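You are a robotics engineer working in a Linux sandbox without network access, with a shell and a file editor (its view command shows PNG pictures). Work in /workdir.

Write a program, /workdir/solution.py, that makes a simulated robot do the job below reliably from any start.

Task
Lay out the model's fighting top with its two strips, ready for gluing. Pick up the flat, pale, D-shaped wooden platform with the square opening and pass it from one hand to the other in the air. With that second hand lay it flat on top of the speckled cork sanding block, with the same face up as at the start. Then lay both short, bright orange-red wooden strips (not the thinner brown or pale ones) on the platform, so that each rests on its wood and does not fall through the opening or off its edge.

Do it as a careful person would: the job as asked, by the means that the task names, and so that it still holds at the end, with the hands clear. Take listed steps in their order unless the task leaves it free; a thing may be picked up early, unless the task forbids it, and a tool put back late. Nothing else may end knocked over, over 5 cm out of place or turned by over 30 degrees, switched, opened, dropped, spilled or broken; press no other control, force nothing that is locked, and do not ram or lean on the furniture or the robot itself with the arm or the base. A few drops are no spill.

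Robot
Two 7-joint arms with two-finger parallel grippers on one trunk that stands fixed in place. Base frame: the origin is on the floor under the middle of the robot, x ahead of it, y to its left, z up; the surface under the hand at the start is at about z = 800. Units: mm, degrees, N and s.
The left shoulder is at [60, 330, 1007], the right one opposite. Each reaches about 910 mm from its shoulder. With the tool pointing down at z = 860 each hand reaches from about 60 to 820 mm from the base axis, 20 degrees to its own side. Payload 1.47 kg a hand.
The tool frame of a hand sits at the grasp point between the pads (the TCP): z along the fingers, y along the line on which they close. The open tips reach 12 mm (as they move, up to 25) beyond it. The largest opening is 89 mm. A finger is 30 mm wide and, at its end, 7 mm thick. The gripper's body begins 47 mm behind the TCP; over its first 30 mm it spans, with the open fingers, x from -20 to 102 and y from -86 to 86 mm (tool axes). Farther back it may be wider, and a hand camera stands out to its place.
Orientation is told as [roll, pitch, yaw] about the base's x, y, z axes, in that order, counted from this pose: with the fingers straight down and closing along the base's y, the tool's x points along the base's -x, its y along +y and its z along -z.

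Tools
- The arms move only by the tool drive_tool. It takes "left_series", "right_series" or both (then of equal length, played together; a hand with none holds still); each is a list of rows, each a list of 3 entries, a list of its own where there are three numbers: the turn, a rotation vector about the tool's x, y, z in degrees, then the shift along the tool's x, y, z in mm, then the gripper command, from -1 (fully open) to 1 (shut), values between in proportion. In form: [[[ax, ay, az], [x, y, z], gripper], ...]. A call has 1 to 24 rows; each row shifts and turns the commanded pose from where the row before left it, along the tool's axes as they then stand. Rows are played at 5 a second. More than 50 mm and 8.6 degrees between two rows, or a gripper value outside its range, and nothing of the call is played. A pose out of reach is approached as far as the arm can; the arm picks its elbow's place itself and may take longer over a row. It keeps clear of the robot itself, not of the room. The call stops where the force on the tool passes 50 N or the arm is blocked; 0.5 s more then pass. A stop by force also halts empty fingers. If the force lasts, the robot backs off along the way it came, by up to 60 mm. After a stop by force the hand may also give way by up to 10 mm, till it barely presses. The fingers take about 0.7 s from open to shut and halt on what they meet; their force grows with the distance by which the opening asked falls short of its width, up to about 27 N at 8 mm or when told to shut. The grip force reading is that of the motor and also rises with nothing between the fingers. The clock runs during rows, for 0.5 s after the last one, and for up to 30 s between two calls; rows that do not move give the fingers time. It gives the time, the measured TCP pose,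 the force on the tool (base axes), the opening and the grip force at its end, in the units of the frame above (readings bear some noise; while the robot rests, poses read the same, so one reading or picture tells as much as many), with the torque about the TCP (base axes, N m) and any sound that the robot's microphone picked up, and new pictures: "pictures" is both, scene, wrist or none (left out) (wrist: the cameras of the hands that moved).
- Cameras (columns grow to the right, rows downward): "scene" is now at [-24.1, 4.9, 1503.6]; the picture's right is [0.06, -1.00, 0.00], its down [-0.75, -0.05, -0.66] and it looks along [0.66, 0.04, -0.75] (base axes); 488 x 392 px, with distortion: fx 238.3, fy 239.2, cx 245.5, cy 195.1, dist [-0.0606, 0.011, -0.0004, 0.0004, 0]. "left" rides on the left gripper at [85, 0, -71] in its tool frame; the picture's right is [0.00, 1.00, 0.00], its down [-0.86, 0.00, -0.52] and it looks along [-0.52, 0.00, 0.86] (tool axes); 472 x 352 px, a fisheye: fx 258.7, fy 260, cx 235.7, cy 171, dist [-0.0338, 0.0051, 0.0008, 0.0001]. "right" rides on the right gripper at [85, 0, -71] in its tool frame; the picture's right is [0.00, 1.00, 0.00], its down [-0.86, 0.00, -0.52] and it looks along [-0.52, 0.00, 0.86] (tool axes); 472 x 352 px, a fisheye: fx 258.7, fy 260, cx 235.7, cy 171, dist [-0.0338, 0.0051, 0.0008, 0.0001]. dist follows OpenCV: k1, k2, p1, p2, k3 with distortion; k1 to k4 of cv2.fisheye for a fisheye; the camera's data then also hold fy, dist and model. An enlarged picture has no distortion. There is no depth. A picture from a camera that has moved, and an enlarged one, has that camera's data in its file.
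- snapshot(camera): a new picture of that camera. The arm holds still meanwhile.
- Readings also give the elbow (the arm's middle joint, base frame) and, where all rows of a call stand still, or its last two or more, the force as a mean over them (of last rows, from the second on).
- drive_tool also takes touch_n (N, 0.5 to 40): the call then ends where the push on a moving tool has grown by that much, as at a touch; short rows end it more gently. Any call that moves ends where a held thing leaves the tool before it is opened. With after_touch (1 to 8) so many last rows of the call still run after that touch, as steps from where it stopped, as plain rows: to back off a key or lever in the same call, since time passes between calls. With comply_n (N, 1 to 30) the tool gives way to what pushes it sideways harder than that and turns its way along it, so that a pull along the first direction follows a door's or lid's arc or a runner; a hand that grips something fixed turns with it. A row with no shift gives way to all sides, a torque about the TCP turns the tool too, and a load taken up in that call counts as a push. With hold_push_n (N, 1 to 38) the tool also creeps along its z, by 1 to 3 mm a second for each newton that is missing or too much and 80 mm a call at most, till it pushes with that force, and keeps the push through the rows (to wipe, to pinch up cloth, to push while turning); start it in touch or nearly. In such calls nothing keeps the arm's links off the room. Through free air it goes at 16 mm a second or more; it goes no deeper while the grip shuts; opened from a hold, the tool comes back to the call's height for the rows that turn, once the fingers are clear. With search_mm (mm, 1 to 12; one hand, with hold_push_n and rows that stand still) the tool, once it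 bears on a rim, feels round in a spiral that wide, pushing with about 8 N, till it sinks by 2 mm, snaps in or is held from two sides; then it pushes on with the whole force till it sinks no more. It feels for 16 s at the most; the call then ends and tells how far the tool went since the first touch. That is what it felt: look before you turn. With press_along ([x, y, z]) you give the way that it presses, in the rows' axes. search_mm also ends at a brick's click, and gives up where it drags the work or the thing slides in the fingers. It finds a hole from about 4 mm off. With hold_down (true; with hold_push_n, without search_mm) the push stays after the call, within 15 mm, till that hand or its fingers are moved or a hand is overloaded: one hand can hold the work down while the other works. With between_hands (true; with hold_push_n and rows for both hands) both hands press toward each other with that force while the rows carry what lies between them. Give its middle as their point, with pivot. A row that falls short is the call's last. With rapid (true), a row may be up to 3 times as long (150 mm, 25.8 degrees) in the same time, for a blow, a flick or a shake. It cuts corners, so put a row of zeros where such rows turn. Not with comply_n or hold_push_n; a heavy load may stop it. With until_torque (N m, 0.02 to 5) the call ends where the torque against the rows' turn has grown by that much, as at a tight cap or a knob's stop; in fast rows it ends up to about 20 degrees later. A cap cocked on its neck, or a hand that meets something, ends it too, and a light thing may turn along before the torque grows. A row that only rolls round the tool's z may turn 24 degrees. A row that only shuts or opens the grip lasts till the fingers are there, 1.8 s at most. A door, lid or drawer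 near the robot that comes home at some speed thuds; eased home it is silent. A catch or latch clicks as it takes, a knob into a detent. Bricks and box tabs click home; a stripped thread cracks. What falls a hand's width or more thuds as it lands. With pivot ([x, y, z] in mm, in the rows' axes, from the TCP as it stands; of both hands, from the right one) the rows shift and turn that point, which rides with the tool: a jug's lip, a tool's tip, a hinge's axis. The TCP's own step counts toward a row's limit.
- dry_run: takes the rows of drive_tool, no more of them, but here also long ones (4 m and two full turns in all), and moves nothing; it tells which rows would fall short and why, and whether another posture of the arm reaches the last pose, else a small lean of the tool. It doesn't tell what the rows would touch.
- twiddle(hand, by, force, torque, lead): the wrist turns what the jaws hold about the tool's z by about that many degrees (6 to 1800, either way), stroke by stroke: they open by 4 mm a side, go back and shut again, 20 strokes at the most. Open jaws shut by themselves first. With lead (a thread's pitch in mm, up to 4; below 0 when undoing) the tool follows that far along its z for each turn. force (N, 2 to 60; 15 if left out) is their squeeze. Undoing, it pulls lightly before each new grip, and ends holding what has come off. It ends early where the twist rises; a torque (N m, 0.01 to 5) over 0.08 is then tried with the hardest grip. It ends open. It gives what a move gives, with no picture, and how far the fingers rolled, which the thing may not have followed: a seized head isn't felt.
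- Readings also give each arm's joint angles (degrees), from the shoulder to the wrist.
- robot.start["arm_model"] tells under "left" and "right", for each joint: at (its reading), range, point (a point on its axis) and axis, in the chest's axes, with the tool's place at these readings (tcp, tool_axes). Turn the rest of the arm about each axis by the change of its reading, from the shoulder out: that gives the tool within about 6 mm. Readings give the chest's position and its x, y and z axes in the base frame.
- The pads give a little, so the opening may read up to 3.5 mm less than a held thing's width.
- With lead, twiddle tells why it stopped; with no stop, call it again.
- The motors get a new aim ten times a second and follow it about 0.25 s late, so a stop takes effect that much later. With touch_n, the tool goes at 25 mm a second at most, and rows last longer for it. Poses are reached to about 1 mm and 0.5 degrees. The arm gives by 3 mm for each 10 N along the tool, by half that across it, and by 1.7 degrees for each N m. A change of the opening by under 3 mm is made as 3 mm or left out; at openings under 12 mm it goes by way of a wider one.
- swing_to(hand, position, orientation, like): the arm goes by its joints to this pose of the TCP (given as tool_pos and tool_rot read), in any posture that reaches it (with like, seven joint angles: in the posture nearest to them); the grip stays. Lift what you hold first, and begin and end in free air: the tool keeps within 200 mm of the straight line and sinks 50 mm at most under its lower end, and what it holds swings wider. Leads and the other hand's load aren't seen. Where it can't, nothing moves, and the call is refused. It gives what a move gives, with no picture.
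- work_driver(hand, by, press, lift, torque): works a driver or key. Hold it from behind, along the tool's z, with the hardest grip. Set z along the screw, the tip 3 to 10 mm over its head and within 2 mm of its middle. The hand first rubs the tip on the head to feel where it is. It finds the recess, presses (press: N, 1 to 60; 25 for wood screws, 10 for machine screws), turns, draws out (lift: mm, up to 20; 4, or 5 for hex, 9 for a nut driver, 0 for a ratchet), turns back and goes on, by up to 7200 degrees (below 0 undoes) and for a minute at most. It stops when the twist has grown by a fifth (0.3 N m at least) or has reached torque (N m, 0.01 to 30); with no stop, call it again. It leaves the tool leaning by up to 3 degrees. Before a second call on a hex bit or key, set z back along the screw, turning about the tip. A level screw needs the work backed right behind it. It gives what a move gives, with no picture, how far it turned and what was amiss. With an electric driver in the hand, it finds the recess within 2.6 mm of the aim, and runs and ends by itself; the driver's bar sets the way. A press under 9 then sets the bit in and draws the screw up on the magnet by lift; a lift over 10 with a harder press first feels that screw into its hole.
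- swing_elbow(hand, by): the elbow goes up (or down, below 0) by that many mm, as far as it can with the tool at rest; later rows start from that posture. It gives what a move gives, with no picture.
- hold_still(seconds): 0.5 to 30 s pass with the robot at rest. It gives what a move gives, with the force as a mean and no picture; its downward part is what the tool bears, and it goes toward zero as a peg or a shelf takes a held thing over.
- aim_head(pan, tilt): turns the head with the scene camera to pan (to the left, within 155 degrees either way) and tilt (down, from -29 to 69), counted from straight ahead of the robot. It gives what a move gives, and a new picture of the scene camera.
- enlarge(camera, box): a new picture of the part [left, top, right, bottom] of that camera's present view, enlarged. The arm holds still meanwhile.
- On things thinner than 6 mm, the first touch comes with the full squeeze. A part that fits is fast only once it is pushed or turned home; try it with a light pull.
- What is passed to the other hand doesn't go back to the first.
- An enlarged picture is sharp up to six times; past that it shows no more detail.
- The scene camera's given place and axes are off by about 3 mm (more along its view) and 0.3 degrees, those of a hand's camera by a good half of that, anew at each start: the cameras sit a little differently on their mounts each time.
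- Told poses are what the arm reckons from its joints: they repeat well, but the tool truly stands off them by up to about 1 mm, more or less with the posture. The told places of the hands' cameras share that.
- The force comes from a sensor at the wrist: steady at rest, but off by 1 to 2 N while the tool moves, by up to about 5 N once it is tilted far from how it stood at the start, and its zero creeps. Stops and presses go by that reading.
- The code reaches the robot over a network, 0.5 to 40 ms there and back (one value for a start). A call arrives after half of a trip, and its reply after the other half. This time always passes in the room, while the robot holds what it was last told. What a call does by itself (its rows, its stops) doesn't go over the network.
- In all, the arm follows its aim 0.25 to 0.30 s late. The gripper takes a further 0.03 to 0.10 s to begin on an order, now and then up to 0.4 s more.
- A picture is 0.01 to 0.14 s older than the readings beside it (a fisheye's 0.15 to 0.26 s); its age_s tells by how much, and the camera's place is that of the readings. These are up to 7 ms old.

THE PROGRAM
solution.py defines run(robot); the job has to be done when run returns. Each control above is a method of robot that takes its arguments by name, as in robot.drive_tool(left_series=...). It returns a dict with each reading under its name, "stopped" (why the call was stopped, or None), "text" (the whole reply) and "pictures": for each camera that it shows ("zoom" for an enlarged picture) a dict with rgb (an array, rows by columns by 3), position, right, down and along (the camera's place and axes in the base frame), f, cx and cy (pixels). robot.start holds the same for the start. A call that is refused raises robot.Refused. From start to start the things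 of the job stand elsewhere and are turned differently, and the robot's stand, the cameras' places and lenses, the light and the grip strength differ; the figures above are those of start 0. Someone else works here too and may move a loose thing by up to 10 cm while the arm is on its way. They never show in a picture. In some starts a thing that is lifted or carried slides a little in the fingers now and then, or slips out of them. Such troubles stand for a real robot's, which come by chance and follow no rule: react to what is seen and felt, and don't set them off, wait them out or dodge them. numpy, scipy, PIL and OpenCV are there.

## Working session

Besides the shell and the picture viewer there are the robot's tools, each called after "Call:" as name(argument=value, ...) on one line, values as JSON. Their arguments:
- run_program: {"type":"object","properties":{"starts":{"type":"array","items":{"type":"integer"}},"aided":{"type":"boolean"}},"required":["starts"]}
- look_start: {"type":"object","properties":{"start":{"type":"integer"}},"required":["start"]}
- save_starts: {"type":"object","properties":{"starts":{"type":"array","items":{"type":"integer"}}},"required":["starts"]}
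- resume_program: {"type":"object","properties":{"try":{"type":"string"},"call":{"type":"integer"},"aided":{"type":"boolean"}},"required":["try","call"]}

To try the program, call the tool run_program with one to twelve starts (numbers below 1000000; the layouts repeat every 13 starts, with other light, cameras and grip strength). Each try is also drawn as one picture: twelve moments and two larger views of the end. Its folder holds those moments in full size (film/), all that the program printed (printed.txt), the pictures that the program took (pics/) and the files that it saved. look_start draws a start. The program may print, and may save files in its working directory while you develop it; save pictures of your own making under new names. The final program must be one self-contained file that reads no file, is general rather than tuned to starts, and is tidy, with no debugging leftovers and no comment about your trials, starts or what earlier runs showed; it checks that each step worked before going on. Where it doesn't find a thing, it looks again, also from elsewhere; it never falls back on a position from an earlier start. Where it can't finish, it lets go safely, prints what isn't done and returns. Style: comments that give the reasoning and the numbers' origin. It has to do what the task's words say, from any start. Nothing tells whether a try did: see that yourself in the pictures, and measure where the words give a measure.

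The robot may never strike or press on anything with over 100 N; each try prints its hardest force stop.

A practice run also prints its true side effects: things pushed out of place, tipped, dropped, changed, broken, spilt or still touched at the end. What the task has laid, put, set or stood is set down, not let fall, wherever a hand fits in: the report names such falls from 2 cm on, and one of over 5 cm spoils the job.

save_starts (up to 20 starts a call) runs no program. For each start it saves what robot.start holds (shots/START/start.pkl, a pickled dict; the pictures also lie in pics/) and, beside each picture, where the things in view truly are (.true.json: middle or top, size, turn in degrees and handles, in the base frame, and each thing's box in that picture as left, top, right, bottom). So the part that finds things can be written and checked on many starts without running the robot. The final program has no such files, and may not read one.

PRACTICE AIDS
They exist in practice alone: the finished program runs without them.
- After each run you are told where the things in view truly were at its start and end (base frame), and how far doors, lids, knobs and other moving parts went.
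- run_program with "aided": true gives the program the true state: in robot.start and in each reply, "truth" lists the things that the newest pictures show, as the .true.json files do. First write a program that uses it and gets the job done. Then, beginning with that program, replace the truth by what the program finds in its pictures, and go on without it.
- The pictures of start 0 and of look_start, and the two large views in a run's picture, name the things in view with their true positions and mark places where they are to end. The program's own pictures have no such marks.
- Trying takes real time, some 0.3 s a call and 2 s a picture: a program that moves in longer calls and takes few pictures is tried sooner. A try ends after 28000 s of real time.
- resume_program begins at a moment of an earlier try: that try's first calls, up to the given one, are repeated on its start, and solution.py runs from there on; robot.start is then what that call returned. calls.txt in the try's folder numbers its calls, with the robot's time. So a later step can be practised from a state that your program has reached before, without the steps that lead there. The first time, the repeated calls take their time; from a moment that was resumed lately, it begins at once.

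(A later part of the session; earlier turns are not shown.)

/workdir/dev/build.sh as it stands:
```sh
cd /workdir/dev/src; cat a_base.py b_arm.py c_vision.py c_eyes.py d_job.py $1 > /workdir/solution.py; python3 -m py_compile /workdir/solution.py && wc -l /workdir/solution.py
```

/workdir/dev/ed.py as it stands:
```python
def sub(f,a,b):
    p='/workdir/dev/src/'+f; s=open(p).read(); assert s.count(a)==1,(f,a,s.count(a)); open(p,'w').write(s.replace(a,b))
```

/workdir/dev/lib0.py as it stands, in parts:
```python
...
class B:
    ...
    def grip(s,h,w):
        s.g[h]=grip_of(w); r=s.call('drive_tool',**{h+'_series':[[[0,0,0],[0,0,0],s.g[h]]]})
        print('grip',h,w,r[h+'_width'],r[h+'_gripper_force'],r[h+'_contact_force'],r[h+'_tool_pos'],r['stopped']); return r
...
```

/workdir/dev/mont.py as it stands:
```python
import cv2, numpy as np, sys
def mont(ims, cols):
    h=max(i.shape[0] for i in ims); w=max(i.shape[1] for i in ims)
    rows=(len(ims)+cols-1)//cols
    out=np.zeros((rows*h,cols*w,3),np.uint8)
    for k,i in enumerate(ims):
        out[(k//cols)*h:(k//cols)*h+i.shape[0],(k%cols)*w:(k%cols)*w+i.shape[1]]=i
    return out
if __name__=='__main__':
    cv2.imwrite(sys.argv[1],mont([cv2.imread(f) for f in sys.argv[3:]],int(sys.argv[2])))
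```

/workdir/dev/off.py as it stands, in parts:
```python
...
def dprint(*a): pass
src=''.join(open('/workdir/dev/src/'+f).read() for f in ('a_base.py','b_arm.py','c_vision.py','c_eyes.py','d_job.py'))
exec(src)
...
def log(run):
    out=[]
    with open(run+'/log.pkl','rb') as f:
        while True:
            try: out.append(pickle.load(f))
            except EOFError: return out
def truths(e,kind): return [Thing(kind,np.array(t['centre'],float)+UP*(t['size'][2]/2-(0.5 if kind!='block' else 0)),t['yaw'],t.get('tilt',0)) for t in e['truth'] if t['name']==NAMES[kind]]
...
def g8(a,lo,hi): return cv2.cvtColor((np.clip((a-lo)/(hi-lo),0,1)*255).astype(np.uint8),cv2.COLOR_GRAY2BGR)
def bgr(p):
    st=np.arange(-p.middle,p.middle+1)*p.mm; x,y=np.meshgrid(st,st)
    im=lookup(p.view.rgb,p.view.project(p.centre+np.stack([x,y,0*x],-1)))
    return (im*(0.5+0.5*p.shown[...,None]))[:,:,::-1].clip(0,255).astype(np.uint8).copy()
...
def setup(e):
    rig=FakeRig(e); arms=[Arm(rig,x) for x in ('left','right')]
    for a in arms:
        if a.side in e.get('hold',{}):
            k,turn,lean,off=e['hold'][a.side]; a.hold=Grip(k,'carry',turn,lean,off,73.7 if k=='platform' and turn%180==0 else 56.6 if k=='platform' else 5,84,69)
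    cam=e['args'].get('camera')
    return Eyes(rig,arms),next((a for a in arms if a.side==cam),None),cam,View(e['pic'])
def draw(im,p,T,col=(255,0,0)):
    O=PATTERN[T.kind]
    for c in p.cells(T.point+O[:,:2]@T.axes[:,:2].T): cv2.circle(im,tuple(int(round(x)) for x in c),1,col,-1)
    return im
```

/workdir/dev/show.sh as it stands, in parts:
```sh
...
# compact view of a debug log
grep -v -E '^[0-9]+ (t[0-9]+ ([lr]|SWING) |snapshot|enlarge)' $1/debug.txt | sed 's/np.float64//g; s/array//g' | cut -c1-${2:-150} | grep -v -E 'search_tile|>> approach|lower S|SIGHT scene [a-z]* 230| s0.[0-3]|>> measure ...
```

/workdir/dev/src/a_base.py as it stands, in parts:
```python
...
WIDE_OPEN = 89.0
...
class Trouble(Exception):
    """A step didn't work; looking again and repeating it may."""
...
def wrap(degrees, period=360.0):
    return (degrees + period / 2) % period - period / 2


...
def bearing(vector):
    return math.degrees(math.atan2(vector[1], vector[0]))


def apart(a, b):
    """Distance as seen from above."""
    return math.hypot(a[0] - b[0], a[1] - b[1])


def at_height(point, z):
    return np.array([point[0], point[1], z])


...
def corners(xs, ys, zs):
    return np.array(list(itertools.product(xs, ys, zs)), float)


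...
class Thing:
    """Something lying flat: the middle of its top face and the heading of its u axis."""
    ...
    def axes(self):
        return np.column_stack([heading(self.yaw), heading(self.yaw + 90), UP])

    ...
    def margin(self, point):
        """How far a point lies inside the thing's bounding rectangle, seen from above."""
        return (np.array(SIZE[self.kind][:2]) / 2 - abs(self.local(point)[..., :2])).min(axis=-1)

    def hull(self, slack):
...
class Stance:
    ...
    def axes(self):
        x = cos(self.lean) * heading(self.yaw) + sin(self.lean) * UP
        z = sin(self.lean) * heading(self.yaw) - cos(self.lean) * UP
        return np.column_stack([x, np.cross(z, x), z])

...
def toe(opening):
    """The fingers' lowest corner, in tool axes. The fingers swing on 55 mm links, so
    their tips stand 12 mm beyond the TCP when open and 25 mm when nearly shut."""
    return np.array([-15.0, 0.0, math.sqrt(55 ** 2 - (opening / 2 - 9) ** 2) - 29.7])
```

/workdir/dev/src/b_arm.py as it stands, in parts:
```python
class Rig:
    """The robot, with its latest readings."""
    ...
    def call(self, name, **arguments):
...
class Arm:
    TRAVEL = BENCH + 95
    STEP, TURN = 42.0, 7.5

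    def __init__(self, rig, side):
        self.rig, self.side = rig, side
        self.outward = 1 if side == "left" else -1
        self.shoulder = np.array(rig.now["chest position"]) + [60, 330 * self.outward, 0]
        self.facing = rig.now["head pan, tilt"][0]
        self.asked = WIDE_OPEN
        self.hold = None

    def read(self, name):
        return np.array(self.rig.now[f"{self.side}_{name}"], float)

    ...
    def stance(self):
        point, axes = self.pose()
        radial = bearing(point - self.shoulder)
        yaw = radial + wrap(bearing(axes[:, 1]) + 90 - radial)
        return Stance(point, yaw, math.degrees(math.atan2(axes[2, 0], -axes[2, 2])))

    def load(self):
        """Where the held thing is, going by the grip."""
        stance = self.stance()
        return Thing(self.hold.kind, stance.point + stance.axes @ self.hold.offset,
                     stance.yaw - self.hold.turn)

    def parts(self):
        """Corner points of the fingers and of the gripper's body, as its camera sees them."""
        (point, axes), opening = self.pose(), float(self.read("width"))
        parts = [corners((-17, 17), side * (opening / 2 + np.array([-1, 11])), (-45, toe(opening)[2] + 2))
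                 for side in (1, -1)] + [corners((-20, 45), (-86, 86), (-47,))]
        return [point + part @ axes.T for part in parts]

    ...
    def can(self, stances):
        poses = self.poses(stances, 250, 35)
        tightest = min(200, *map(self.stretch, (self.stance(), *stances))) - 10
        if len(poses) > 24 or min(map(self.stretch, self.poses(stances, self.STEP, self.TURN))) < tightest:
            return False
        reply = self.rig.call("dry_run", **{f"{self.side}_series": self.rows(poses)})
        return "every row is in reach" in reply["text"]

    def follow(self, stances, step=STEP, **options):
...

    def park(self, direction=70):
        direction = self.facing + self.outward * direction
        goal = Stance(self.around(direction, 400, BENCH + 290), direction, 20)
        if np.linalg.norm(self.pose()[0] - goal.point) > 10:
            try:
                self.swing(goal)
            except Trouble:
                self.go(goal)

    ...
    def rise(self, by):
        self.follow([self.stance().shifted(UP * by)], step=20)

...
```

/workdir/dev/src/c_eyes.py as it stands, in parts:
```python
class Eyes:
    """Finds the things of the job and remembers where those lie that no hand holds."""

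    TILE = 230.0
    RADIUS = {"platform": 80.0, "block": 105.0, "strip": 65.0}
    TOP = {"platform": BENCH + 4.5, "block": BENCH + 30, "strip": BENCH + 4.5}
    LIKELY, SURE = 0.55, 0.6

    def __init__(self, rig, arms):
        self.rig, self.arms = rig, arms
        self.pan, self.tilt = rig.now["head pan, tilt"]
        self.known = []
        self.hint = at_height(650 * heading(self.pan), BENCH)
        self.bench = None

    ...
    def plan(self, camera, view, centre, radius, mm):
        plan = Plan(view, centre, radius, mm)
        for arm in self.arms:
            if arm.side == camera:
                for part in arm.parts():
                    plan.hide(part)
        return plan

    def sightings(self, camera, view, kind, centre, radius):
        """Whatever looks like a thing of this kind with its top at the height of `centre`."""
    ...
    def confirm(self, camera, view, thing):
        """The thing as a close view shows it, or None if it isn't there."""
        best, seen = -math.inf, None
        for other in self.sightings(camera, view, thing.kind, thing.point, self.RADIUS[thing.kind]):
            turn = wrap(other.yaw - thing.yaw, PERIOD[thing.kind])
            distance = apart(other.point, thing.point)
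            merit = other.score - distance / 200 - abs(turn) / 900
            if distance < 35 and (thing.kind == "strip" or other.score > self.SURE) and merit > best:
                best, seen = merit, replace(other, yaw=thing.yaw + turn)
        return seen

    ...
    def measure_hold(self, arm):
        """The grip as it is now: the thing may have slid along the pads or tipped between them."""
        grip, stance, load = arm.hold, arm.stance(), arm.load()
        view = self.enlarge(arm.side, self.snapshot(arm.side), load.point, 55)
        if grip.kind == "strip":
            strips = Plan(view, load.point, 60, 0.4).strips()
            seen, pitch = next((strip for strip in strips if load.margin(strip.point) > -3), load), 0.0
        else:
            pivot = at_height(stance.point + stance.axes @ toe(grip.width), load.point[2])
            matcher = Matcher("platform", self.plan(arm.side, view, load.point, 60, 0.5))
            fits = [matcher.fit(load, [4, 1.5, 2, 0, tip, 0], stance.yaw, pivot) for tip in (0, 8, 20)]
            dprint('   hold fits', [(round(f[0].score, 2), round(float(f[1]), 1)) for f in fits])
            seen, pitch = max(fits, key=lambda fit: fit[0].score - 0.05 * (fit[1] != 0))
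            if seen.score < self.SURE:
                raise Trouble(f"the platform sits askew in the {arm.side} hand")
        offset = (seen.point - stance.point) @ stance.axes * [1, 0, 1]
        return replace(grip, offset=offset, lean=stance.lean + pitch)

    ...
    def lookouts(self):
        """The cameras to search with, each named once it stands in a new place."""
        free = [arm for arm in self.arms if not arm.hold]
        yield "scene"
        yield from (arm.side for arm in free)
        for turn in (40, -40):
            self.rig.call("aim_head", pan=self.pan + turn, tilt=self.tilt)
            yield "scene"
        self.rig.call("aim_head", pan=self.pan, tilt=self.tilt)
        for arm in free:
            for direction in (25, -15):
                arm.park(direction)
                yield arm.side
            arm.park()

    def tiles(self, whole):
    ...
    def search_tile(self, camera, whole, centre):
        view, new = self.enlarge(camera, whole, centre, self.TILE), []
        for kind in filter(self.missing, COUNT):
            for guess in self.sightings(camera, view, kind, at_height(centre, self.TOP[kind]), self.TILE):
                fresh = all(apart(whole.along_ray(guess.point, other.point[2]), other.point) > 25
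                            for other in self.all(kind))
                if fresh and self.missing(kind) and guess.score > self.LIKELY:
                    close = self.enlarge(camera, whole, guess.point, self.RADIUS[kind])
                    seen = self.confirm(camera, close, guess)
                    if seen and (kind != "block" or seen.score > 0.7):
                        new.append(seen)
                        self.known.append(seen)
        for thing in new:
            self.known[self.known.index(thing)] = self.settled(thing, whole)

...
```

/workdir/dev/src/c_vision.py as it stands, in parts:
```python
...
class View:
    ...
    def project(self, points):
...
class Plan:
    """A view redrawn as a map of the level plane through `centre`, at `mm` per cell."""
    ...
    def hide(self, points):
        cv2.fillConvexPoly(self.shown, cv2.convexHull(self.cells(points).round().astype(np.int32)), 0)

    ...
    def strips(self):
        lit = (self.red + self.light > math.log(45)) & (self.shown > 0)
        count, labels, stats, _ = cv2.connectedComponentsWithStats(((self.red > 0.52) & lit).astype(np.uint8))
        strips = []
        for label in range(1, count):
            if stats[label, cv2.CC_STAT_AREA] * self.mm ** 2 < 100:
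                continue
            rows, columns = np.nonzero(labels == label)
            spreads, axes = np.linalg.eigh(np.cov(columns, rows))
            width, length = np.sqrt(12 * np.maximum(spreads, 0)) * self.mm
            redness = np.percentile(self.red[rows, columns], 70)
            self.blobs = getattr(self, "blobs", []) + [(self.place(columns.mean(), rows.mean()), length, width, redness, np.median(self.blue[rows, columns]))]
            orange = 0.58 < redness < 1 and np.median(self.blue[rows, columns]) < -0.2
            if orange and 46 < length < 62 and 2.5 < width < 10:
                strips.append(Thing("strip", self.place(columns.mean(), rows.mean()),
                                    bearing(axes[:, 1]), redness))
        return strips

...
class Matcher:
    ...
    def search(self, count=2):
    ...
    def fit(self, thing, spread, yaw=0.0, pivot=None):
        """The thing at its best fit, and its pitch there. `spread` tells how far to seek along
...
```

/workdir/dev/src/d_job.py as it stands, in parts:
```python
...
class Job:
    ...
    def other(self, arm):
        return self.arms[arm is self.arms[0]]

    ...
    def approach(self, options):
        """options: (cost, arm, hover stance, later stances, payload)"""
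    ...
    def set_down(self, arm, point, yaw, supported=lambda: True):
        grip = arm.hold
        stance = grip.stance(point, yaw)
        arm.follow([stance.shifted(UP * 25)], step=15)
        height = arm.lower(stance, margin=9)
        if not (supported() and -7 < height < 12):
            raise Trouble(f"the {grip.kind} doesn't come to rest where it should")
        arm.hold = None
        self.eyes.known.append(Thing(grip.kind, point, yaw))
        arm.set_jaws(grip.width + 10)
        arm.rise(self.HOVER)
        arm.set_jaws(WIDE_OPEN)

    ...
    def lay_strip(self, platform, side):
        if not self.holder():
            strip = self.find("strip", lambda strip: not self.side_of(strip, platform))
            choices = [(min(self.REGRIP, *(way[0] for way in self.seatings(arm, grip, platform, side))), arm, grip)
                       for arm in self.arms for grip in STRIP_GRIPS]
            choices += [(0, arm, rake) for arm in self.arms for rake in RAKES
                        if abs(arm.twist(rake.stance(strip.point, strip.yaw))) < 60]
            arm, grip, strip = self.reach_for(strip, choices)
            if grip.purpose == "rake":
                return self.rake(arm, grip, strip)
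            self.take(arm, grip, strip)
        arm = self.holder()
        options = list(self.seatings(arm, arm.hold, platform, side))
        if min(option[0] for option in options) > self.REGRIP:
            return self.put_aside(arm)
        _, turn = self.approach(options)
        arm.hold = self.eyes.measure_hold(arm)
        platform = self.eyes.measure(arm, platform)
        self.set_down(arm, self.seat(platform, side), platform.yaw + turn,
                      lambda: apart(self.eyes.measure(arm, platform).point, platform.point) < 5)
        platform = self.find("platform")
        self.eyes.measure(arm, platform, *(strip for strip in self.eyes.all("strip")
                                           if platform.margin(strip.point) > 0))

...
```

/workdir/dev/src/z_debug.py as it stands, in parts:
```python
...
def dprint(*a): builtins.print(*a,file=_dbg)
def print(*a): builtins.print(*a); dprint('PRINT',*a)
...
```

```bash
cd /workdir && grep -v -E 'SIGHT|blob|snapshot|enlarge|search_tile|>> lower|>> approach|size_up|>> measure|hold fits' runs/020_start25/debug.txt | sed 's/np.float64//g; s/array//g; s/ F \[.*\]//' | cut -c1-135 | sed -n '1,120p'
```

```text
>> pass_platform
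1 t4 SWING left p [-160.7  663.6 1090.4] q [-119  -31   -2  132   -1   59    1] ez 1285 None
2 t7 SWING right p [ 443.2 -444.7 1090.6] q [-28 -31   9 131   7  59  -5] ez 1284 None
>> search 
39 aim_head {'pan': 93.4, 'tilt': 48.5} None
55 aim_head {'pan': 13.399999999999999, 'tilt': 48.5} None
74 aim_head {'pan': 53.4, 'tilt': 48.5} None
75 t186 SWING left p [ 141.1  722.1 1090.2] q [-65 -31 -10 131  -7  59   6] ez 1283 None
91 t200 SWING left p [ 373.8  578.1 1090. ] q [-49 -31   8 132   6  59  -5] ez 1283 None
95 t204 SWING left p [-159.6  664.2 1090.1] q [-119  -31   -2  132   -2   59    1] ez 1285 None
97 t210 r 24 p [358.4 369.5 927.6] r [  -0.   30. -113.] q [ 34  53  51  72 -54  44  26] ez 1156 w 88.7 
<< approach ('right', None)
>> reach_for ('platform', ([393.1, 568.9, 804.5]), (224.8)) 
100 t212 r 7 p [310.6 257.8 989.9] r [   0.   30. -113.] q [  8  29  67 105 -45  38  29] ez 1253 w 88.7 
101 t214 SWING right p [ 442.5 -445.2 1090. ] q [-29 -31   9 132   7  59  -6] ez 1283 None
103 t218 l 19 p [393.2 567.4 879.6] r [   0.   20. -135.] q [-72 -17  40 154  20  20  -3] ez 1297 w 88.7 
<< approach ('left', ('carry', 180, 20))
106 t221 l 5 p [388.2 571.7 853.5] r [  -0.   20. -135.] q [-74 -13  43 156  17  13  -2] ez 1300 w 84.0 
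107 t224 l 8 p [388.1 572.6 826.2] r [   0.   20. -135.] q [-83  -6  49 157   6   7   6] ez 1302 w 84.0 
108 t226 l 11 p [388.  572.1 821.3] r [   0.   20. -135.] q [-85  -5  51 157   3   6   8] ez 1301 w 84.0 TOUCH
109 t227 l 2 p [387.9 572.1 821.4] r [   0.   20. -135.] q [-85  -5  51 157   3   6   8] ez 1301 w 84.0 
<< lower 1.332093372876443
110 t228 l 3 p [388.4 571.9 825.5] r [   0.   20. -135.] q [-82  -6  49 157   6   7   5] ez 1302 w 84.0 
>> take left ('carry', 180, 20) ('platform', ([387.9, 571.8, 804.5]), (225.1))
111 t230 l 1 p [388.4 571.9 825.5] r [   0.   20. -135.] q [-82  -6  49 157   6   7   5] ez 1302 w 74.1 
112 t231 l 5 p [388.5 572.2 879.8] r [   0.   20. -135.] q [-71 -17  39 154  19  20  -4] ez 1298 w 74.1 
>> put_aside left
114 t234 l 12 p [448.7 282.4 877.8] r [  -0.   20. -127.] q [-58 -39  75 147  31  39  44] ez 1242 w 74.1 
<< approach ('left', (([448.1, 281.4, 803. ]), -127.15077302941633))
>> set_down left [448.1 281.4 803. ] -127.15077302941633
115 t236 l 5 p [448.4 282.2 846.3] r [   0.   20. -127.] q [-63 -36  82 149  32  33  45] ez 1247 w 74.1 
116 t237 l 6 p [449.  281.8 830.5] r [  -0.   20. -127.] q [-67 -35  87 149  32  30  46] ez 1247 w 74.1 
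117 t240 l 15 p [448.7 281.3 822.3] r [   0.   20. -127.] q [-68 -34  89 150  33  28  46] ez 1249 w 74.1 TOUCH
118 t241 l 2 p [448.8 281.3 822.3] r [   0.   20. -127.] q [-68 -34  89 150  33  28  46] ez 1249 w 74.1 
<< lower 0.5112003875900655
119 t242 l 1 p [448.8 281.3 822.3] r [   0.   20. -127.] q [-68 -34  89 150  33  28  46] ez 1249 w 83.1 
120 t243 l 5 p [448.9 281.3 877.4] r [  -0.   20. -127.] q [-58 -38  74 147  30  39  45] ez 1244 w 83.1 
121 t244 l 1 p [449.  281.3 877.5] r [  -0.   20. -127.] q [-58 -38  74 147  30  39  45] ez 1244 w 88.7 
>> pass_platform
>> reach_for ('platform', ([448.1, 281.4, 803. ]), -127.2) 
122 t246 l 6 p [389.3 289.  990. ] r [  -0.   20. -127.] q [-41 -55  48 146  25  64  40] ez 1201 w 88.7 
123 t249 SWING left p [-158.5  664.9 1089.7] q [-119  -31   -2  132   -2   59    1] ez 1284 None
125 t254 r 22 p [429.9 257.4 877.5] r [  -0.   58. -128.] q [-97 -40 149 115 -12 -30  30] ez 1201 w 88.7 
<< approach ('right', ('pass', 180, 58))
128 t257 r 5 p [430.2 258.  851.7] r [   1.   58. -126.] q [-98 -44 150 114  -9 -32  27] ez 1185 w 84.0 
129 t259 r 8 p [429.7 258.4 826.1] r [  -0.   58. -128.] q [-98 -48 151 112  -7 -34  28] ez 1166 w 84.0 
130 t261 r 10 p [429.5 259.  820.5] r [  -0.   58. -127.] q [-98 -49 151 112  -8 -35  29] ez 1162 w 84.0 TOUCH
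131 t262 r 2 p [429.6 258.9 820.5] r [  -0.   58. -127.] q [-98 -49 151 112  -8 -35  29] ez 1162 w 84.0 
<< lower 0.2014330791187149
132 t263 r 3 p [430.4 258.1 822.7] r [  -0.   58. -127.] q [-99 -48 151 112  -8 -35  29] ez 1164 w 84.0 
>> take right ('pass', 180, 58) ('platform', ([448.4, 282.9, 803. ]), (-126.9))
133 t264 r 1 p [430.4 258.1 822.8] r [  -0.   58. -127.] q [-98 -48 151 112  -8 -35  29] ez 1164 w 74.1 
134 t266 r 5 p [429.9 257.8 877.3] r [   1.   58. -126.] q [-97 -40 149 115 -11 -30  28] ez 1201 w 74.1 
136 t268 r 11 p [454.5 252.  894.2] r [ -1.  58. -78.] q [-135  -74  152   35  -91  -68   85] ez 1043 w 74.1 
PRINT Trying again: the right hand didn't arrive (out of reach).
>> back_off
>> pass_platform
138 t270 r 3 p [454.4 252.1 894.3] r [  0.  58. -77.] q [-136  -77  150   27  -91  -69   89] ez 1026 w 74.1 
PRINT Trying again: the right hand didn't arrive (out of reach).
>> back_off
>> put_aside right
140 t272 r 7 p [445.9 220.5 877.2] r [ -0.  58. -94.] q [-118  -53  143   90  -69  -59   58] ez 1150 w 74.1 
<< approach ('right', (([448.1, 251.4, 803. ]), -93.72916811858906))
>> set_down right [448.1 251.4 803. ] -93.72916811858906
141 t274 r 5 p [446.2 221.9 846.5] r [ -0.  58. -94.] q [-118  -56  144   90  -65  -60   55] ez 1131 w 74.1 
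142 t275 r 6 p [446.7 220.6 831.6] r [ -0.  58. -94.] q [-119  -58  145   90  -64  -60   53] ez 1125 w 74.1 
143 t278 r 16 p [446.5 220.2 822.5] r [ -0.  58. -94.] q [-119  -59  146   90  -63  -60   52] ez 1119 w 74.1 TOUCH
144 t279 r 2 p [446.5 220.2 822.6] r [ -0.  58. -94.] q [-119  -59  146   90  -63  -60   52] ez 1119 w 74.1 
<< lower 0.4850803663462102
145 t280 r 1 p [446.5 220.2 822.5] r [ -0.  58. -94.] q [-119  -59  146   90  -63  -60   52] ez 1119 w 83.1 
146 t281 r 5 p [446.1 220.  877.2] r [ -0.  58. -94.] q [-117  -53  142   90  -69  -60   59] ez 1149 w 83.1 
147 t282 r 1 p [446.1 220.  877.1] r [ -0.  58. -94.] q [-117  -53  142   90  -69  -60   59] ez 1149 w 88.7 
>> back_off
148 t284 r 7 p [442.6 169.  909. ] r [ -0.  58. -94.] q [-117  -45  139  101  -72  -64   55] ez 1185 w 88.7 
149 t286 r 6 p [406.1 121.  989.8] r [  0.  58. -93.] q [-110  -27  132  113  -83  -62   58] ez 1250 w 88.7 
150 t289 SWING right p [ 443.  -443.7 1090. ] q [-30 -32  10 132   8  59  -6] ez 1283 None
>> pass_platform
>> reach_for ('platform', ([448.1, 251.4, 803. ]), -93.7) 
151 DRY left hand would fall short: row 11 (row 11: the arm is stretched; short by 1.0 mm and 11.0 degrees; another posture of the arm 
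153 t295 l 24 p [ 330.1  758.7 1000.4] r [   0.   -0. -116.] q [-105    9   50  104   -7   70   11] ez 1290 w 88.7 
154 t300 l 24 p [338.9 720.7 992.1] r [-0.  4. 86.] q [-127   16   79  106  -14   74 -137] ez 1284 w 88.7 
155 t304 l 15 p [449.5 265.6 874.6] r [ 0. 58. 86.] q [ -89   34   75  135   26   56 -123] ez 1240 w 88.7 
<< approach ('left', ('pass', 0, 58))
158 t307 l 5 p [449.9 270.3 852.7] r [ 0. 58. 86.] q [ -85   37   70  135   24   54 -124] ez 1230 w 84.0 
159 t309 l 8 p [450.1 269.8 825.8] r [ 0. 58. 86.] q [ -81   40   65  134   22   51 -126] ez 1215 w 84.0 
160 t311 l 10 p [450.5 269.7 820.4] r [-0. 58. 86.] q [ -80   41   65  134   21   50 -126] ez 1210 w 84.0 TOUCH
161 t312 l 2 p [450.5 269.6 820.5] r [-0. 58. 86.] q [ -81   41   65  134   21   50 -126] ez 1210 w 84.0 
<< lower 0.2014330791187149
162 t313 l 3 p [449.5 270.1 822.6] r [-0. 58. 86.] q [ -81   41   65  134   21   50 -126] ez 1211 w 84.0 
>> take left ('pass', 0, 58) ('platform', ([449.1, 255.6, 803. ]), (-94.1))
163 t315 l 1 p [449.5 270.2 822.7] r [-0. 58. 86.] q [ -81   41   65  135   22   50 -126] ez 1213 w 72.8 
164 t316 l 5 p [449.7 270.3 877.7] r [-0. 58. 86.] q [ -90   34   75  135   26   57 -123] ez 1240 w 72.8 
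166 t318 l 7 p [444.7 265.1 894.3] r [  1.  58. 105.] q [-112   31   97  148   41   42 -121] ez 1261 w 72.8 
<< approach ('left', (([448.1, 251.4, 875. ]), -75))
168 t323 r 22 p [473.2 159.8 922. ] r [  0.  60. -75.] q [  37   27   -2  103   78   56 -121] ez 1243 w 84.9 
   HOLD before [-8.7  0.  22.1] 58 err [-0.9  3.5  0.8] 0.6 tilt 1
   HOLD after [-7.9 -0.  23.5] 57.7 err [-0.4  1.9  0.8] 0.6 tilt 1
171 t325 l 3 p [444.3 266.1 893.2] r [ -0.  58. 105.] q [-112   31   97  149   42   42 -122] ez 1260 w 72.8 
172 t326 r 4 p [465.4 185.5 906.9] r [ -0.  60. -76.] q [  38   30    0  101   80   54 -121] ez 1233 w 84.9 
173 t328 r 10 p [457.  218.8 886.6] r [  0.  60. -75.] q [  41   34    1   97   81   50 -122] ez 1217 w 84.9 
174 t330 r 1 p [457.4 218.6 886.6] r [  0.  60. -75.] q [  41   34    1   97   81   50 -122] ez 1217 w 74.1 
175 t331 l 1 p [444.3 266.2 893.2] r [ -0.  58. 105.] q [-112   31   97  149   42   42 -122] ez 1260 w 88.3 
176 t333 l 7 p [428.6 323.7 930.9] r [ -0.  58. 105.] q [-129   32  104  146   33   54 -117] ez 1263 w 88.3 
>> lay_platform
177 t335 l 6 p [368.8 324.5 989.7] r [  0.  58. 106.] q [-154   44  124  151   24   64 -105] ez 1237 w 88.3 
178 t339 SWING left p [-160.4  664.1 1090.3] q [-119  -31   -2  132   -2   59    1] ez 1285 None
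180 t343 r 11 p [354.6 378.6 884.7] r [   0.   60. -120.] q [ 56  53  31  85  51 -32 -62] ez 1144 w 74.1 
<< approach ('right', (([372.6, 408.7, 833. ]), (239.71745220742775)))
   HOLD before [ 6.7  0.  35.2] 60 err [1.5 2.  0.5] 0.1 tilt 1
   HOLD after [ 5.  -0.  32.3] 60.2 err [-0.2 -0.9  0.5] 0.1 tilt 1
>> set_down right [372.6 408.7 833. ] 239.71745220742775 
183 t345 r 4 p [357.7 382.7 869.8] r [   0.   60. -120.] q [ 56  56  31  83  50 -33 -61] ez 1131 w 74.1 
184 t346 r 6 p [357.2 382.6 853.5] r [   0.   60. -120.] q [ 56  58  31  83  47 -34 -59] ez 1121 w 74.1 
185 t349 r 15 p [356.8 382.7 846.1] r [   0.   60. -120.] q [ 56  59  31  83  46 -35 -58] ez 1117 w 74.1 TOUCH
186 t350 r 2 p [356.8 382.7 846.1] r [   0.   60. -120.] q [ 56  59  31  83  46 -35 -58] ez 1117 w 74.1 
<< lower 1.3640795311524698
>> cork_shows right
   cork [[1. 1. 1. 1. 1. 1. 1. 1. 1.]]
189 t351 r 1 p [356.8 382.7 846. ] r [   0.   60. -120.] q [ 56  59  31  83  46 -35 -58] ez 1117 w 83.1 
190 t352 r 5 p [357.1 382.6 901.6] r [  -0.   60. -120.] q [ 59  51  27  82  58 -29 -65] ez 1152 w 83.1 
```

```bash
cd /workdir && cat > /tmp/a.py <<'E'
from off import *
import re
ims=[]
for run in sorted(glob.glob('runs/019_*')+glob.glob('runs/020_*')):
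    L=None; n=0
    for l in open(run+'/debug.txt'):
        m=re.match(r'(\d+) enlarge',l)
        if m: n=int(m[1])
        m=re.search(r'SIGHT (left|right) platform 80 \[(.*?)\] (\S+) s(\S+) err \[(.*?)\]',l)
        if m and float(m[4])<0.72 and np.linalg.norm(np.array(m[5].split(),float))<8:
            L=L or log(run); e=next(e for e in L if e['n']==n)
            eyes,arm,cam,v=setup(e); T=Thing('platform',np.array(m[2].split(),float),float(m[3]))
            p=eyes.plan(cam,v,T.point,60,0.42)
            if arm.hold: p.hide(arm.load().hull(1.5))
            im=bgr(p); cv2.putText(im,f'{run[5:]} {n} {m[4]} lean{arm.stance().lean:.0f}',(2,14),0,.45,(0,0,255))
            ims+= [draw(im,p,T),g8(p.blue+np.minimum(p.red,0),-0.8,0)]
cv2.imwrite('/tmp/m.png',mont(ims[:18],6))
print(len(ims))
E
PYTHONPATH=dev:$PYTHONPATH python3 /tmp/a.py
```

```text
12
```

View /tmp/m.png

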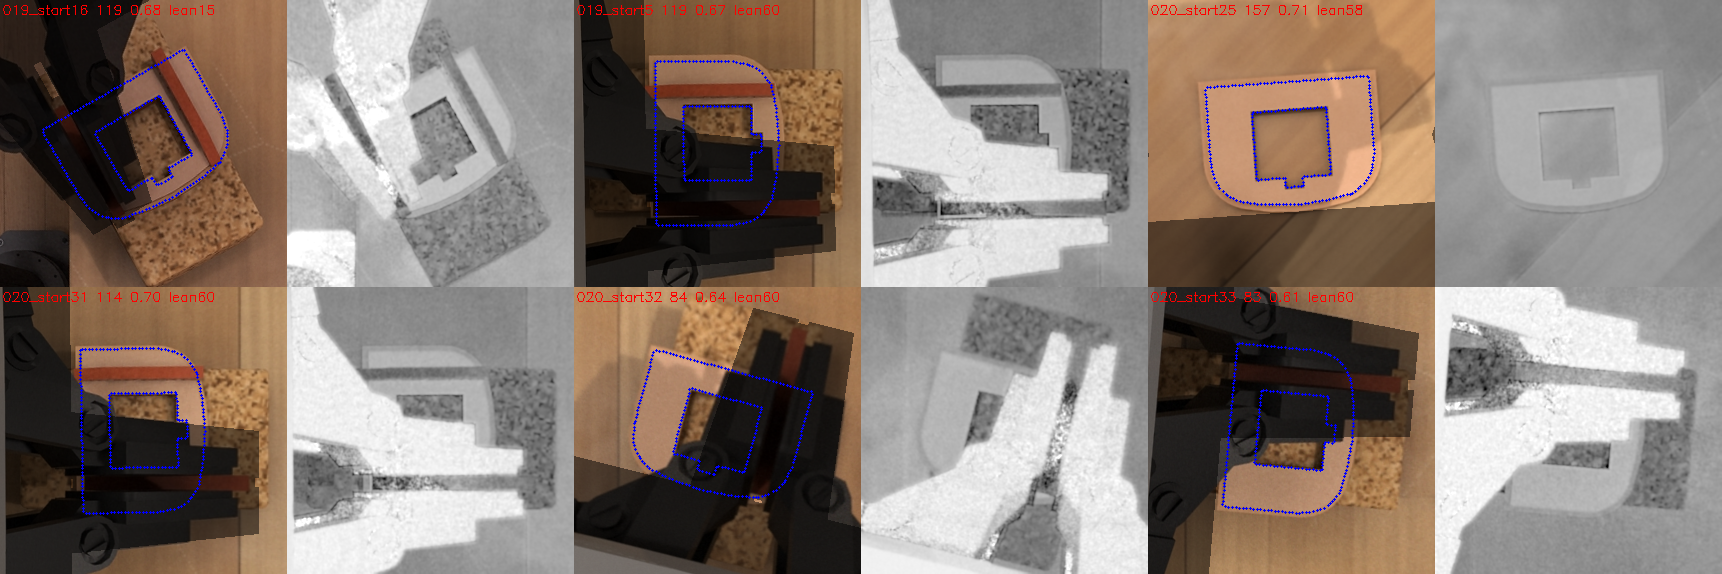

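```bash
cd /workdir && PYTHONPATH=dev:$PYTHONPATH python3 - <<'E'
from ed import sub
sub('b_arm.py',"""        parts = [corners((-17, 17), side * (opening / 2 + np.array([-1, 11])), (-45, toe(opening)[2] + 2))
                 for side in (1, -1)] + [corners((-20, 45), (-86, 86), (-47,))]
        return [point + part @ axes.T for part in parts]""","""        pad = corners((-17, 17), (-1, 11), (-70, 2))
        knuckle = np.vstack([corners((-17, 17), (0, 14), (-32,)), corners((-17, 17), (0, 36), (-48, -70))])
        parts = [(part + [0, opening / 2, toe(opening)[2]]) * [1, side, 1]
                 for part in (pad, knuckle) for side in (1, -1)] + [corners((-20, 45), (-86, 86), (-47,))]
        return [point + part @ axes.T for part in parts]""")
E
cat > /tmp/a.py <<'E'
from off import *
ims=[]; seen=set()
for e in log('runs/020_start33'):
    if e['name']!='snapshot' or e['args']['camera']=='scene': continue
    eyes,arm,cam,v=setup(e); w=round(float(arm.read('width'))/10)
    if w in seen: continue
    seen.add(w)
    im=cv2.resize((np.clip(v.rgb/255,0,1)**0.6*255)[:,:,::-1].astype(np.uint8),None,fx=1.2,fy=1.2)
    for p in arm.parts():
        q=np.array([a+(b-a)*t for a in p for b in p for t in np.linspace(0,1,5)])
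        cv2.polylines(im,[cv2.convexHull((v.project(q)*1.2).round().astype(np.int32))],True,(0,0,255))
    ims.append(im)
cv2.imwrite('/tmp/m.png',mont(ims,3))
E
PYTHONPATH=dev:$PYTHONPATH python3 /tmp/a.py
```

```text
(no output)
```

View /tmp/m.png

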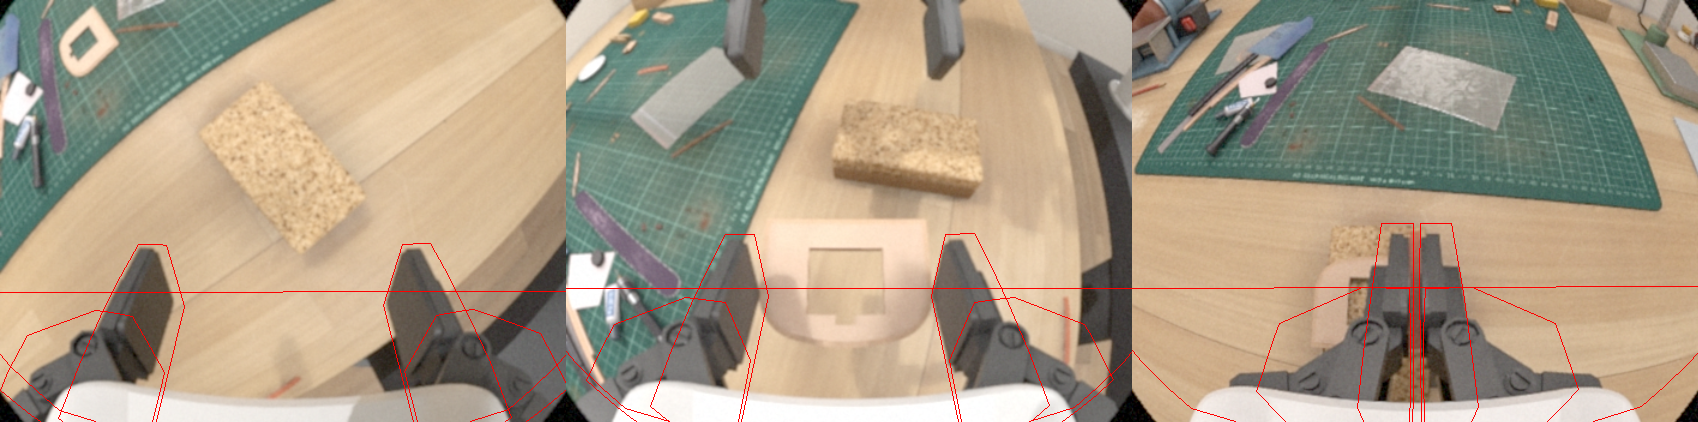

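```bash
cd /workdir && PYTHONPATH=dev:$PYTHONPATH python3 - <<'E'
from ed import sub
sub('b_arm.py',"np.vstack([corners((-17, 17), (0, 14), (-32,)), corners((-17, 17), (0, 36), (-48, -70))])","np.vstack([corners((-10, 10), (0, 16), (-36,)), corners((-10, 10), (0, 32), (-62,))])")
sub('b_arm.py',"corners((-20, 45), (-86, 86), (-47,))","corners((-20, 40), (-86, 86), (-47,))")
E
PYTHONPATH=dev:$PYTHONPATH python3 /tmp/a.py
cat > /tmp/b.py <<'E'
from off import *
import re
for run in sorted(glob.glob('runs/019_*')+glob.glob('runs/020_*')):
    L=None; n=0
    for l in open(run+'/debug.txt'):
        m=re.match(r'(\d+) enlarge',l)
        if m: n=int(m[1])
        m=re.search(r'SIGHT (left|right) platform 80 \[(.*?)\] (\S+) s(\S+) err \[(.*?)\]',l)
        if m and float(m[4])<0.75 and np.linalg.norm(np.array(m[5].split(),float))<8:
            L=L or log(run); e=next(e for e in L if e['n']==n)
            eyes,arm,cam,v=setup(e); T=Thing('platform',np.array(m[2].split(),float),float(m[3]))
            eyes.known=[s for s in truths(e,'strip') if abs(s.point[2]-T.point[2])<5 and not (arm.hold and apart(arm.load().point,s.point)<10)]
            r=eyes.sightings(cam,v,'platform',T.point,80); P=truths(e,'platform')[0]
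            print(run[5:],n,m[4],m[5],'->',[(round(t.score,2),(t.point-P.point)[:2].round(1).tolist(),round(wrap(t.yaw-P.yaw),1)) for t in r])
E
PYTHONPATH=dev:$PYTHONPATH python3 /tmp/b.py | sed 's/np.float64//g'
```

```text
019_start12 101 0.74  0.7 -1.2 -0.5 -> [(0.74, [0.7, -1.1], (-0.7)), (0.24, [-20.9, -34.5], (-179.8))]
019_start12 263 0.72 2.3 0.8 0.5 -> [(0.83, [2.1, 1.1], (0.3)), (0.24, [45.7, 46.1], (-15.2))]
019_start16 119 0.68 -1.5  3.   0.5 -> [(0.7, [-1.5, 3.1], (-0.4)), (0.55, [-57.2, 72.5], (118.3))]
019_start5 119 0.67  1.1  2.8 -0.5 -> [(0.81, [1.5, 1.8], (-0.2)), (0.25, [40.3, -13.3], (-178.0))]
019_start9 139 0.73 -1.1 -0.2 -0.5 -> [(0.74, [-0.6, -0.3], (-0.1)), (0.53, [-67.4, -76.5], (135.5))]
019_start9 145 0.72 -1.   0.1 -0.5 -> [(0.84, [-1.1, -0.1], (-0.0)), (0.27, [-16.3, -38.2], (176.6))]
020_start22 191 0.74  1.6  0.9 -0.5 -> [(0.82, [1.9, 0.7], (0.9)), (0.28, [4.7, -39.2], (-179.8))]
020_start22 197 0.74 1.5 0.9 0.5 -> [(0.83, [1.6, 0.8], (0.1)), (0.27, [4.9, -38.8], (-179.6))]
020_start25 157 0.71  0.1  2.6 -0.5 -> [(0.71, [0.1, 2.5], (-0.1)), (0.2, [-2.6, -37.8], (180.0))]
020_start31 114 0.70 -0.4 -0.7 -0.5 -> [(0.69, [-0.6, -0.7], (0.5)), (0.25, [38.7, -10.9], (-176.6))]
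020_start32 84 0.64 -1.   0.  -0.5 -> [(0.75, [-0.8, -0.1], (0.5)), (0.43, [52.2, -11.9], (76.5))]
020_start32 90 0.73 -1.1  0.2 -0.5 -> [(0.8, [-0.9, 0.3], (0.4)), (0.34, [49.1, -10.4], (76.0))]
020_start33 83 0.61 -0.5  1.5 -0.5 -> [(0.74, [-0.2, 1.9], (0.9)), (0.24, [49.0, 41.5], (175.6))]
```

View /tmp/m.png

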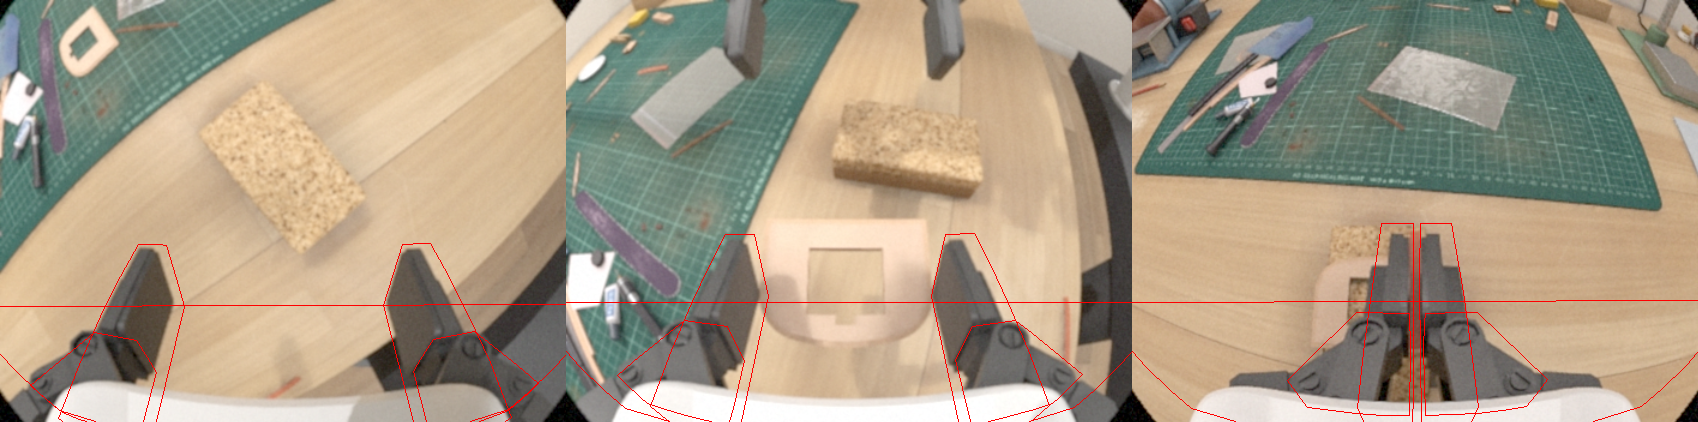

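```bash
cd /workdir && PYTHONPATH=dev:$PYTHONPATH python3 - <<'E'
from ed import sub
sub('c_eyes.py',"LIKELY, SURE = 0.55, 0.6",'LIKELY = 0.5\n    SURE = {"platform": 0.6, "block": 0.7, "strip": 0.0}')
sub('c_eyes.py',"best, seen = -math.inf, None","best, seen = self.LIKELY, None")
sub('c_eyes.py',"""if distance < 35 and (thing.kind == "strip" or other.score > self.SURE) and merit > best:""","if distance < 35 and merit > best:")
sub('c_eyes.py',"""if seen and (kind != "block" or seen.score > 0.7):""","if seen and seen.score > self.SURE[kind]:")
sub('c_eyes.py',"guess.score > self.LIKELY:","guess.score > self.LIKELY + 0.05:")
sub('c_vision.py',"bearing(axes[:, 1]), redness))","bearing(axes[:, 1]), 1.0))")
sub('c_eyes.py','''        if grip.kind == "strip":
            strips = Plan(view, load.point, 60, 0.4).strips()
            seen, pitch = next((strip for strip in strips if load.margin(strip.point) > -3), load), 0.0
        else:
            pivot = at_height(stance.point + stance.axes @ toe(grip.width), load.point[2])
            matcher = Matcher("platform", self.plan(arm.side, view, load.point, 60, 0.5))
            fits = [matcher.fit(load, [4, 1.5, 2, 0, tip, 0], stance.yaw, pivot) for tip in (0, 8, 20)]
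            dprint('   hold fits', [(round(f[0].score, 2), round(float(f[1]), 1)) for f in fits])
            seen, pitch = max(fits, key=lambda fit: fit[0].score - 0.05 * (fit[1] != 0))
            if seen.score < self.SURE:
                raise Trouble(f"the platform sits askew in the {arm.side} hand")
''','''        pivot = at_height(stance.point + stance.axes @ toe(grip.width), load.point[2])
        matcher = Matcher("platform", self.plan(arm.side, view, load.point, 60, 0.5))
        fits = [matcher.fit(load, [4, 1.5, 2, 0, tip, 0], stance.yaw, pivot) for tip in (0, 8, 20)]
        dprint('   hold fits', [(round(f[0].score, 2), round(float(f[1]), 1)) for f in fits])
        seen, pitch = max(fits, key=lambda fit: fit[0].score - 0.05 * (fit[1] != 0))
        if seen.score < self.SURE["platform"]:
            raise Trouble(f"the platform sits askew in the {arm.side} hand")
''')
sub('d_job.py',"""        _, turn = self.approach(options)
        arm.hold = self.eyes.measure_hold(arm)
""","""        _, turn = self.approach(options)
""")
sub('d_job.py',"""        arm.hold = None
        self.eyes.known.append""","""        arm.rise(0.8)
        arm.hold = None
        self.eyes.known.append""")
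sub('b_arm.py',"""        poses = self.poses(stances, 250, 35)
        tightest = min(200, *map(self.stretch, (self.stance(), *stances))) - 10
        if len(poses) > 24 or min(map(self.stretch, self.poses(stances, self.STEP, self.TURN))) < tightest:
            return False
        reply = self.rig.call("dry_run", **{f"{self.side}_series": self.rows(poses)})
        return "every row is in reach" in reply["text"]
""","""        poses = self.poses(stances, self.STEP, self.TURN)
        if min(map(self.stretch, poses)) < min(200, *map(self.stretch, (self.stance(), *stances))) - 10:
            return False
        for coarser in (1, 1.5, 2, 3, 4, 6):
            poses = self.poses(stances, self.STEP * coarser, self.TURN * coarser)
            if len(poses) <= 24:
                reply = self.rig.call("dry_run", **{f"{self.side}_series": self.rows(poses)})
                return "every row is in reach" in reply["text"]
        return False
""")
sub('c_eyes.py',"""        free = [arm for arm in self.arms if not arm.hold]
        yield "scene"
        yield from (arm.side for arm in free)
        for turn in (40, -40):
            self.rig.call("aim_head", pan=self.pan + turn, tilt=self.tilt)
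            yield "scene"
        self.rig.call("aim_head", pan=self.pan, tilt=self.tilt)
        for arm in free:
            for direction in (25, -15):
                arm.park(direction)
                yield arm.side
            arm.park()
""","""        yield "scene"
        for arm in sorted(self.arms, key=lambda arm: apart(arm.shoulder, self.hint)):
            for direction in () if arm.hold else (20, -20, arm.ASIDE):
                arm.park(direction)
                yield arm.side
        for turn in (40, -40):
            self.rig.call("aim_head", pan=self.pan + turn, tilt=self.tilt)
            yield "scene"
""")
sub('b_arm.py',"def park(self, direction=70):","def park(self, direction=ASIDE):")
sub('b_arm.py',"    STEP, TURN = 42.0, 7.5\n","    STEP, TURN = 42.0, 7.5\n    ASIDE = 70.0\n")
E
cat > dev/src/z_drop.py <<'E'

import os,random
_rnd=random.Random(os.getcwd()+str(time.time()) if False else None)
_PLAN={}; _call2=Rig.call
def _dropper(self,name,**k):
    if not _PLAN:
        _PLAN.update(pick=_rnd.choice([0,1,1]),strip=_rnd.choice([0,1]),seen={})
    if name=='drive_tool' and _TAG[-1] in('approach','take') :
        for a in _ARMS:
            key=a.side+'_series'
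            if a.hold and key in k and len(k[key])>6 and _TAG[-1]=='approach' and _TAG[-2] in('pass_platform','lay_platform','lay_strip'):
                phase=_TAG[-2]; n=_PLAN['seen'][phase]=_PLAN['seen'].get(phase,-1)+1
                if (phase==('pass_platform','lay_platform')[_PLAN['pick']] and n==0) or (phase=='lay_strip' and n==_PLAN['strip']):
                    rows=[list(r) for r in k[key]]; j=_rnd.randrange(0,len(rows)-5)
                    for r in rows[j:j+3]: r[2]=1-2*(a.hold.width+9)/WIDE_OPEN
                    k=dict(k); k[key]=rows; print(f'INJECT drop in {phase} row {j}/{len(rows)}')
    return _call2(self,name,**k)
Rig.call=_dropper
E
sed -i 's/os.getcwd()+str(time.time()) if False else None//' dev/src/z_drop.py; sh dev/build.sh "z_debug.py z_drop.py"
```

```text
1166 /workdir/solution.py
```

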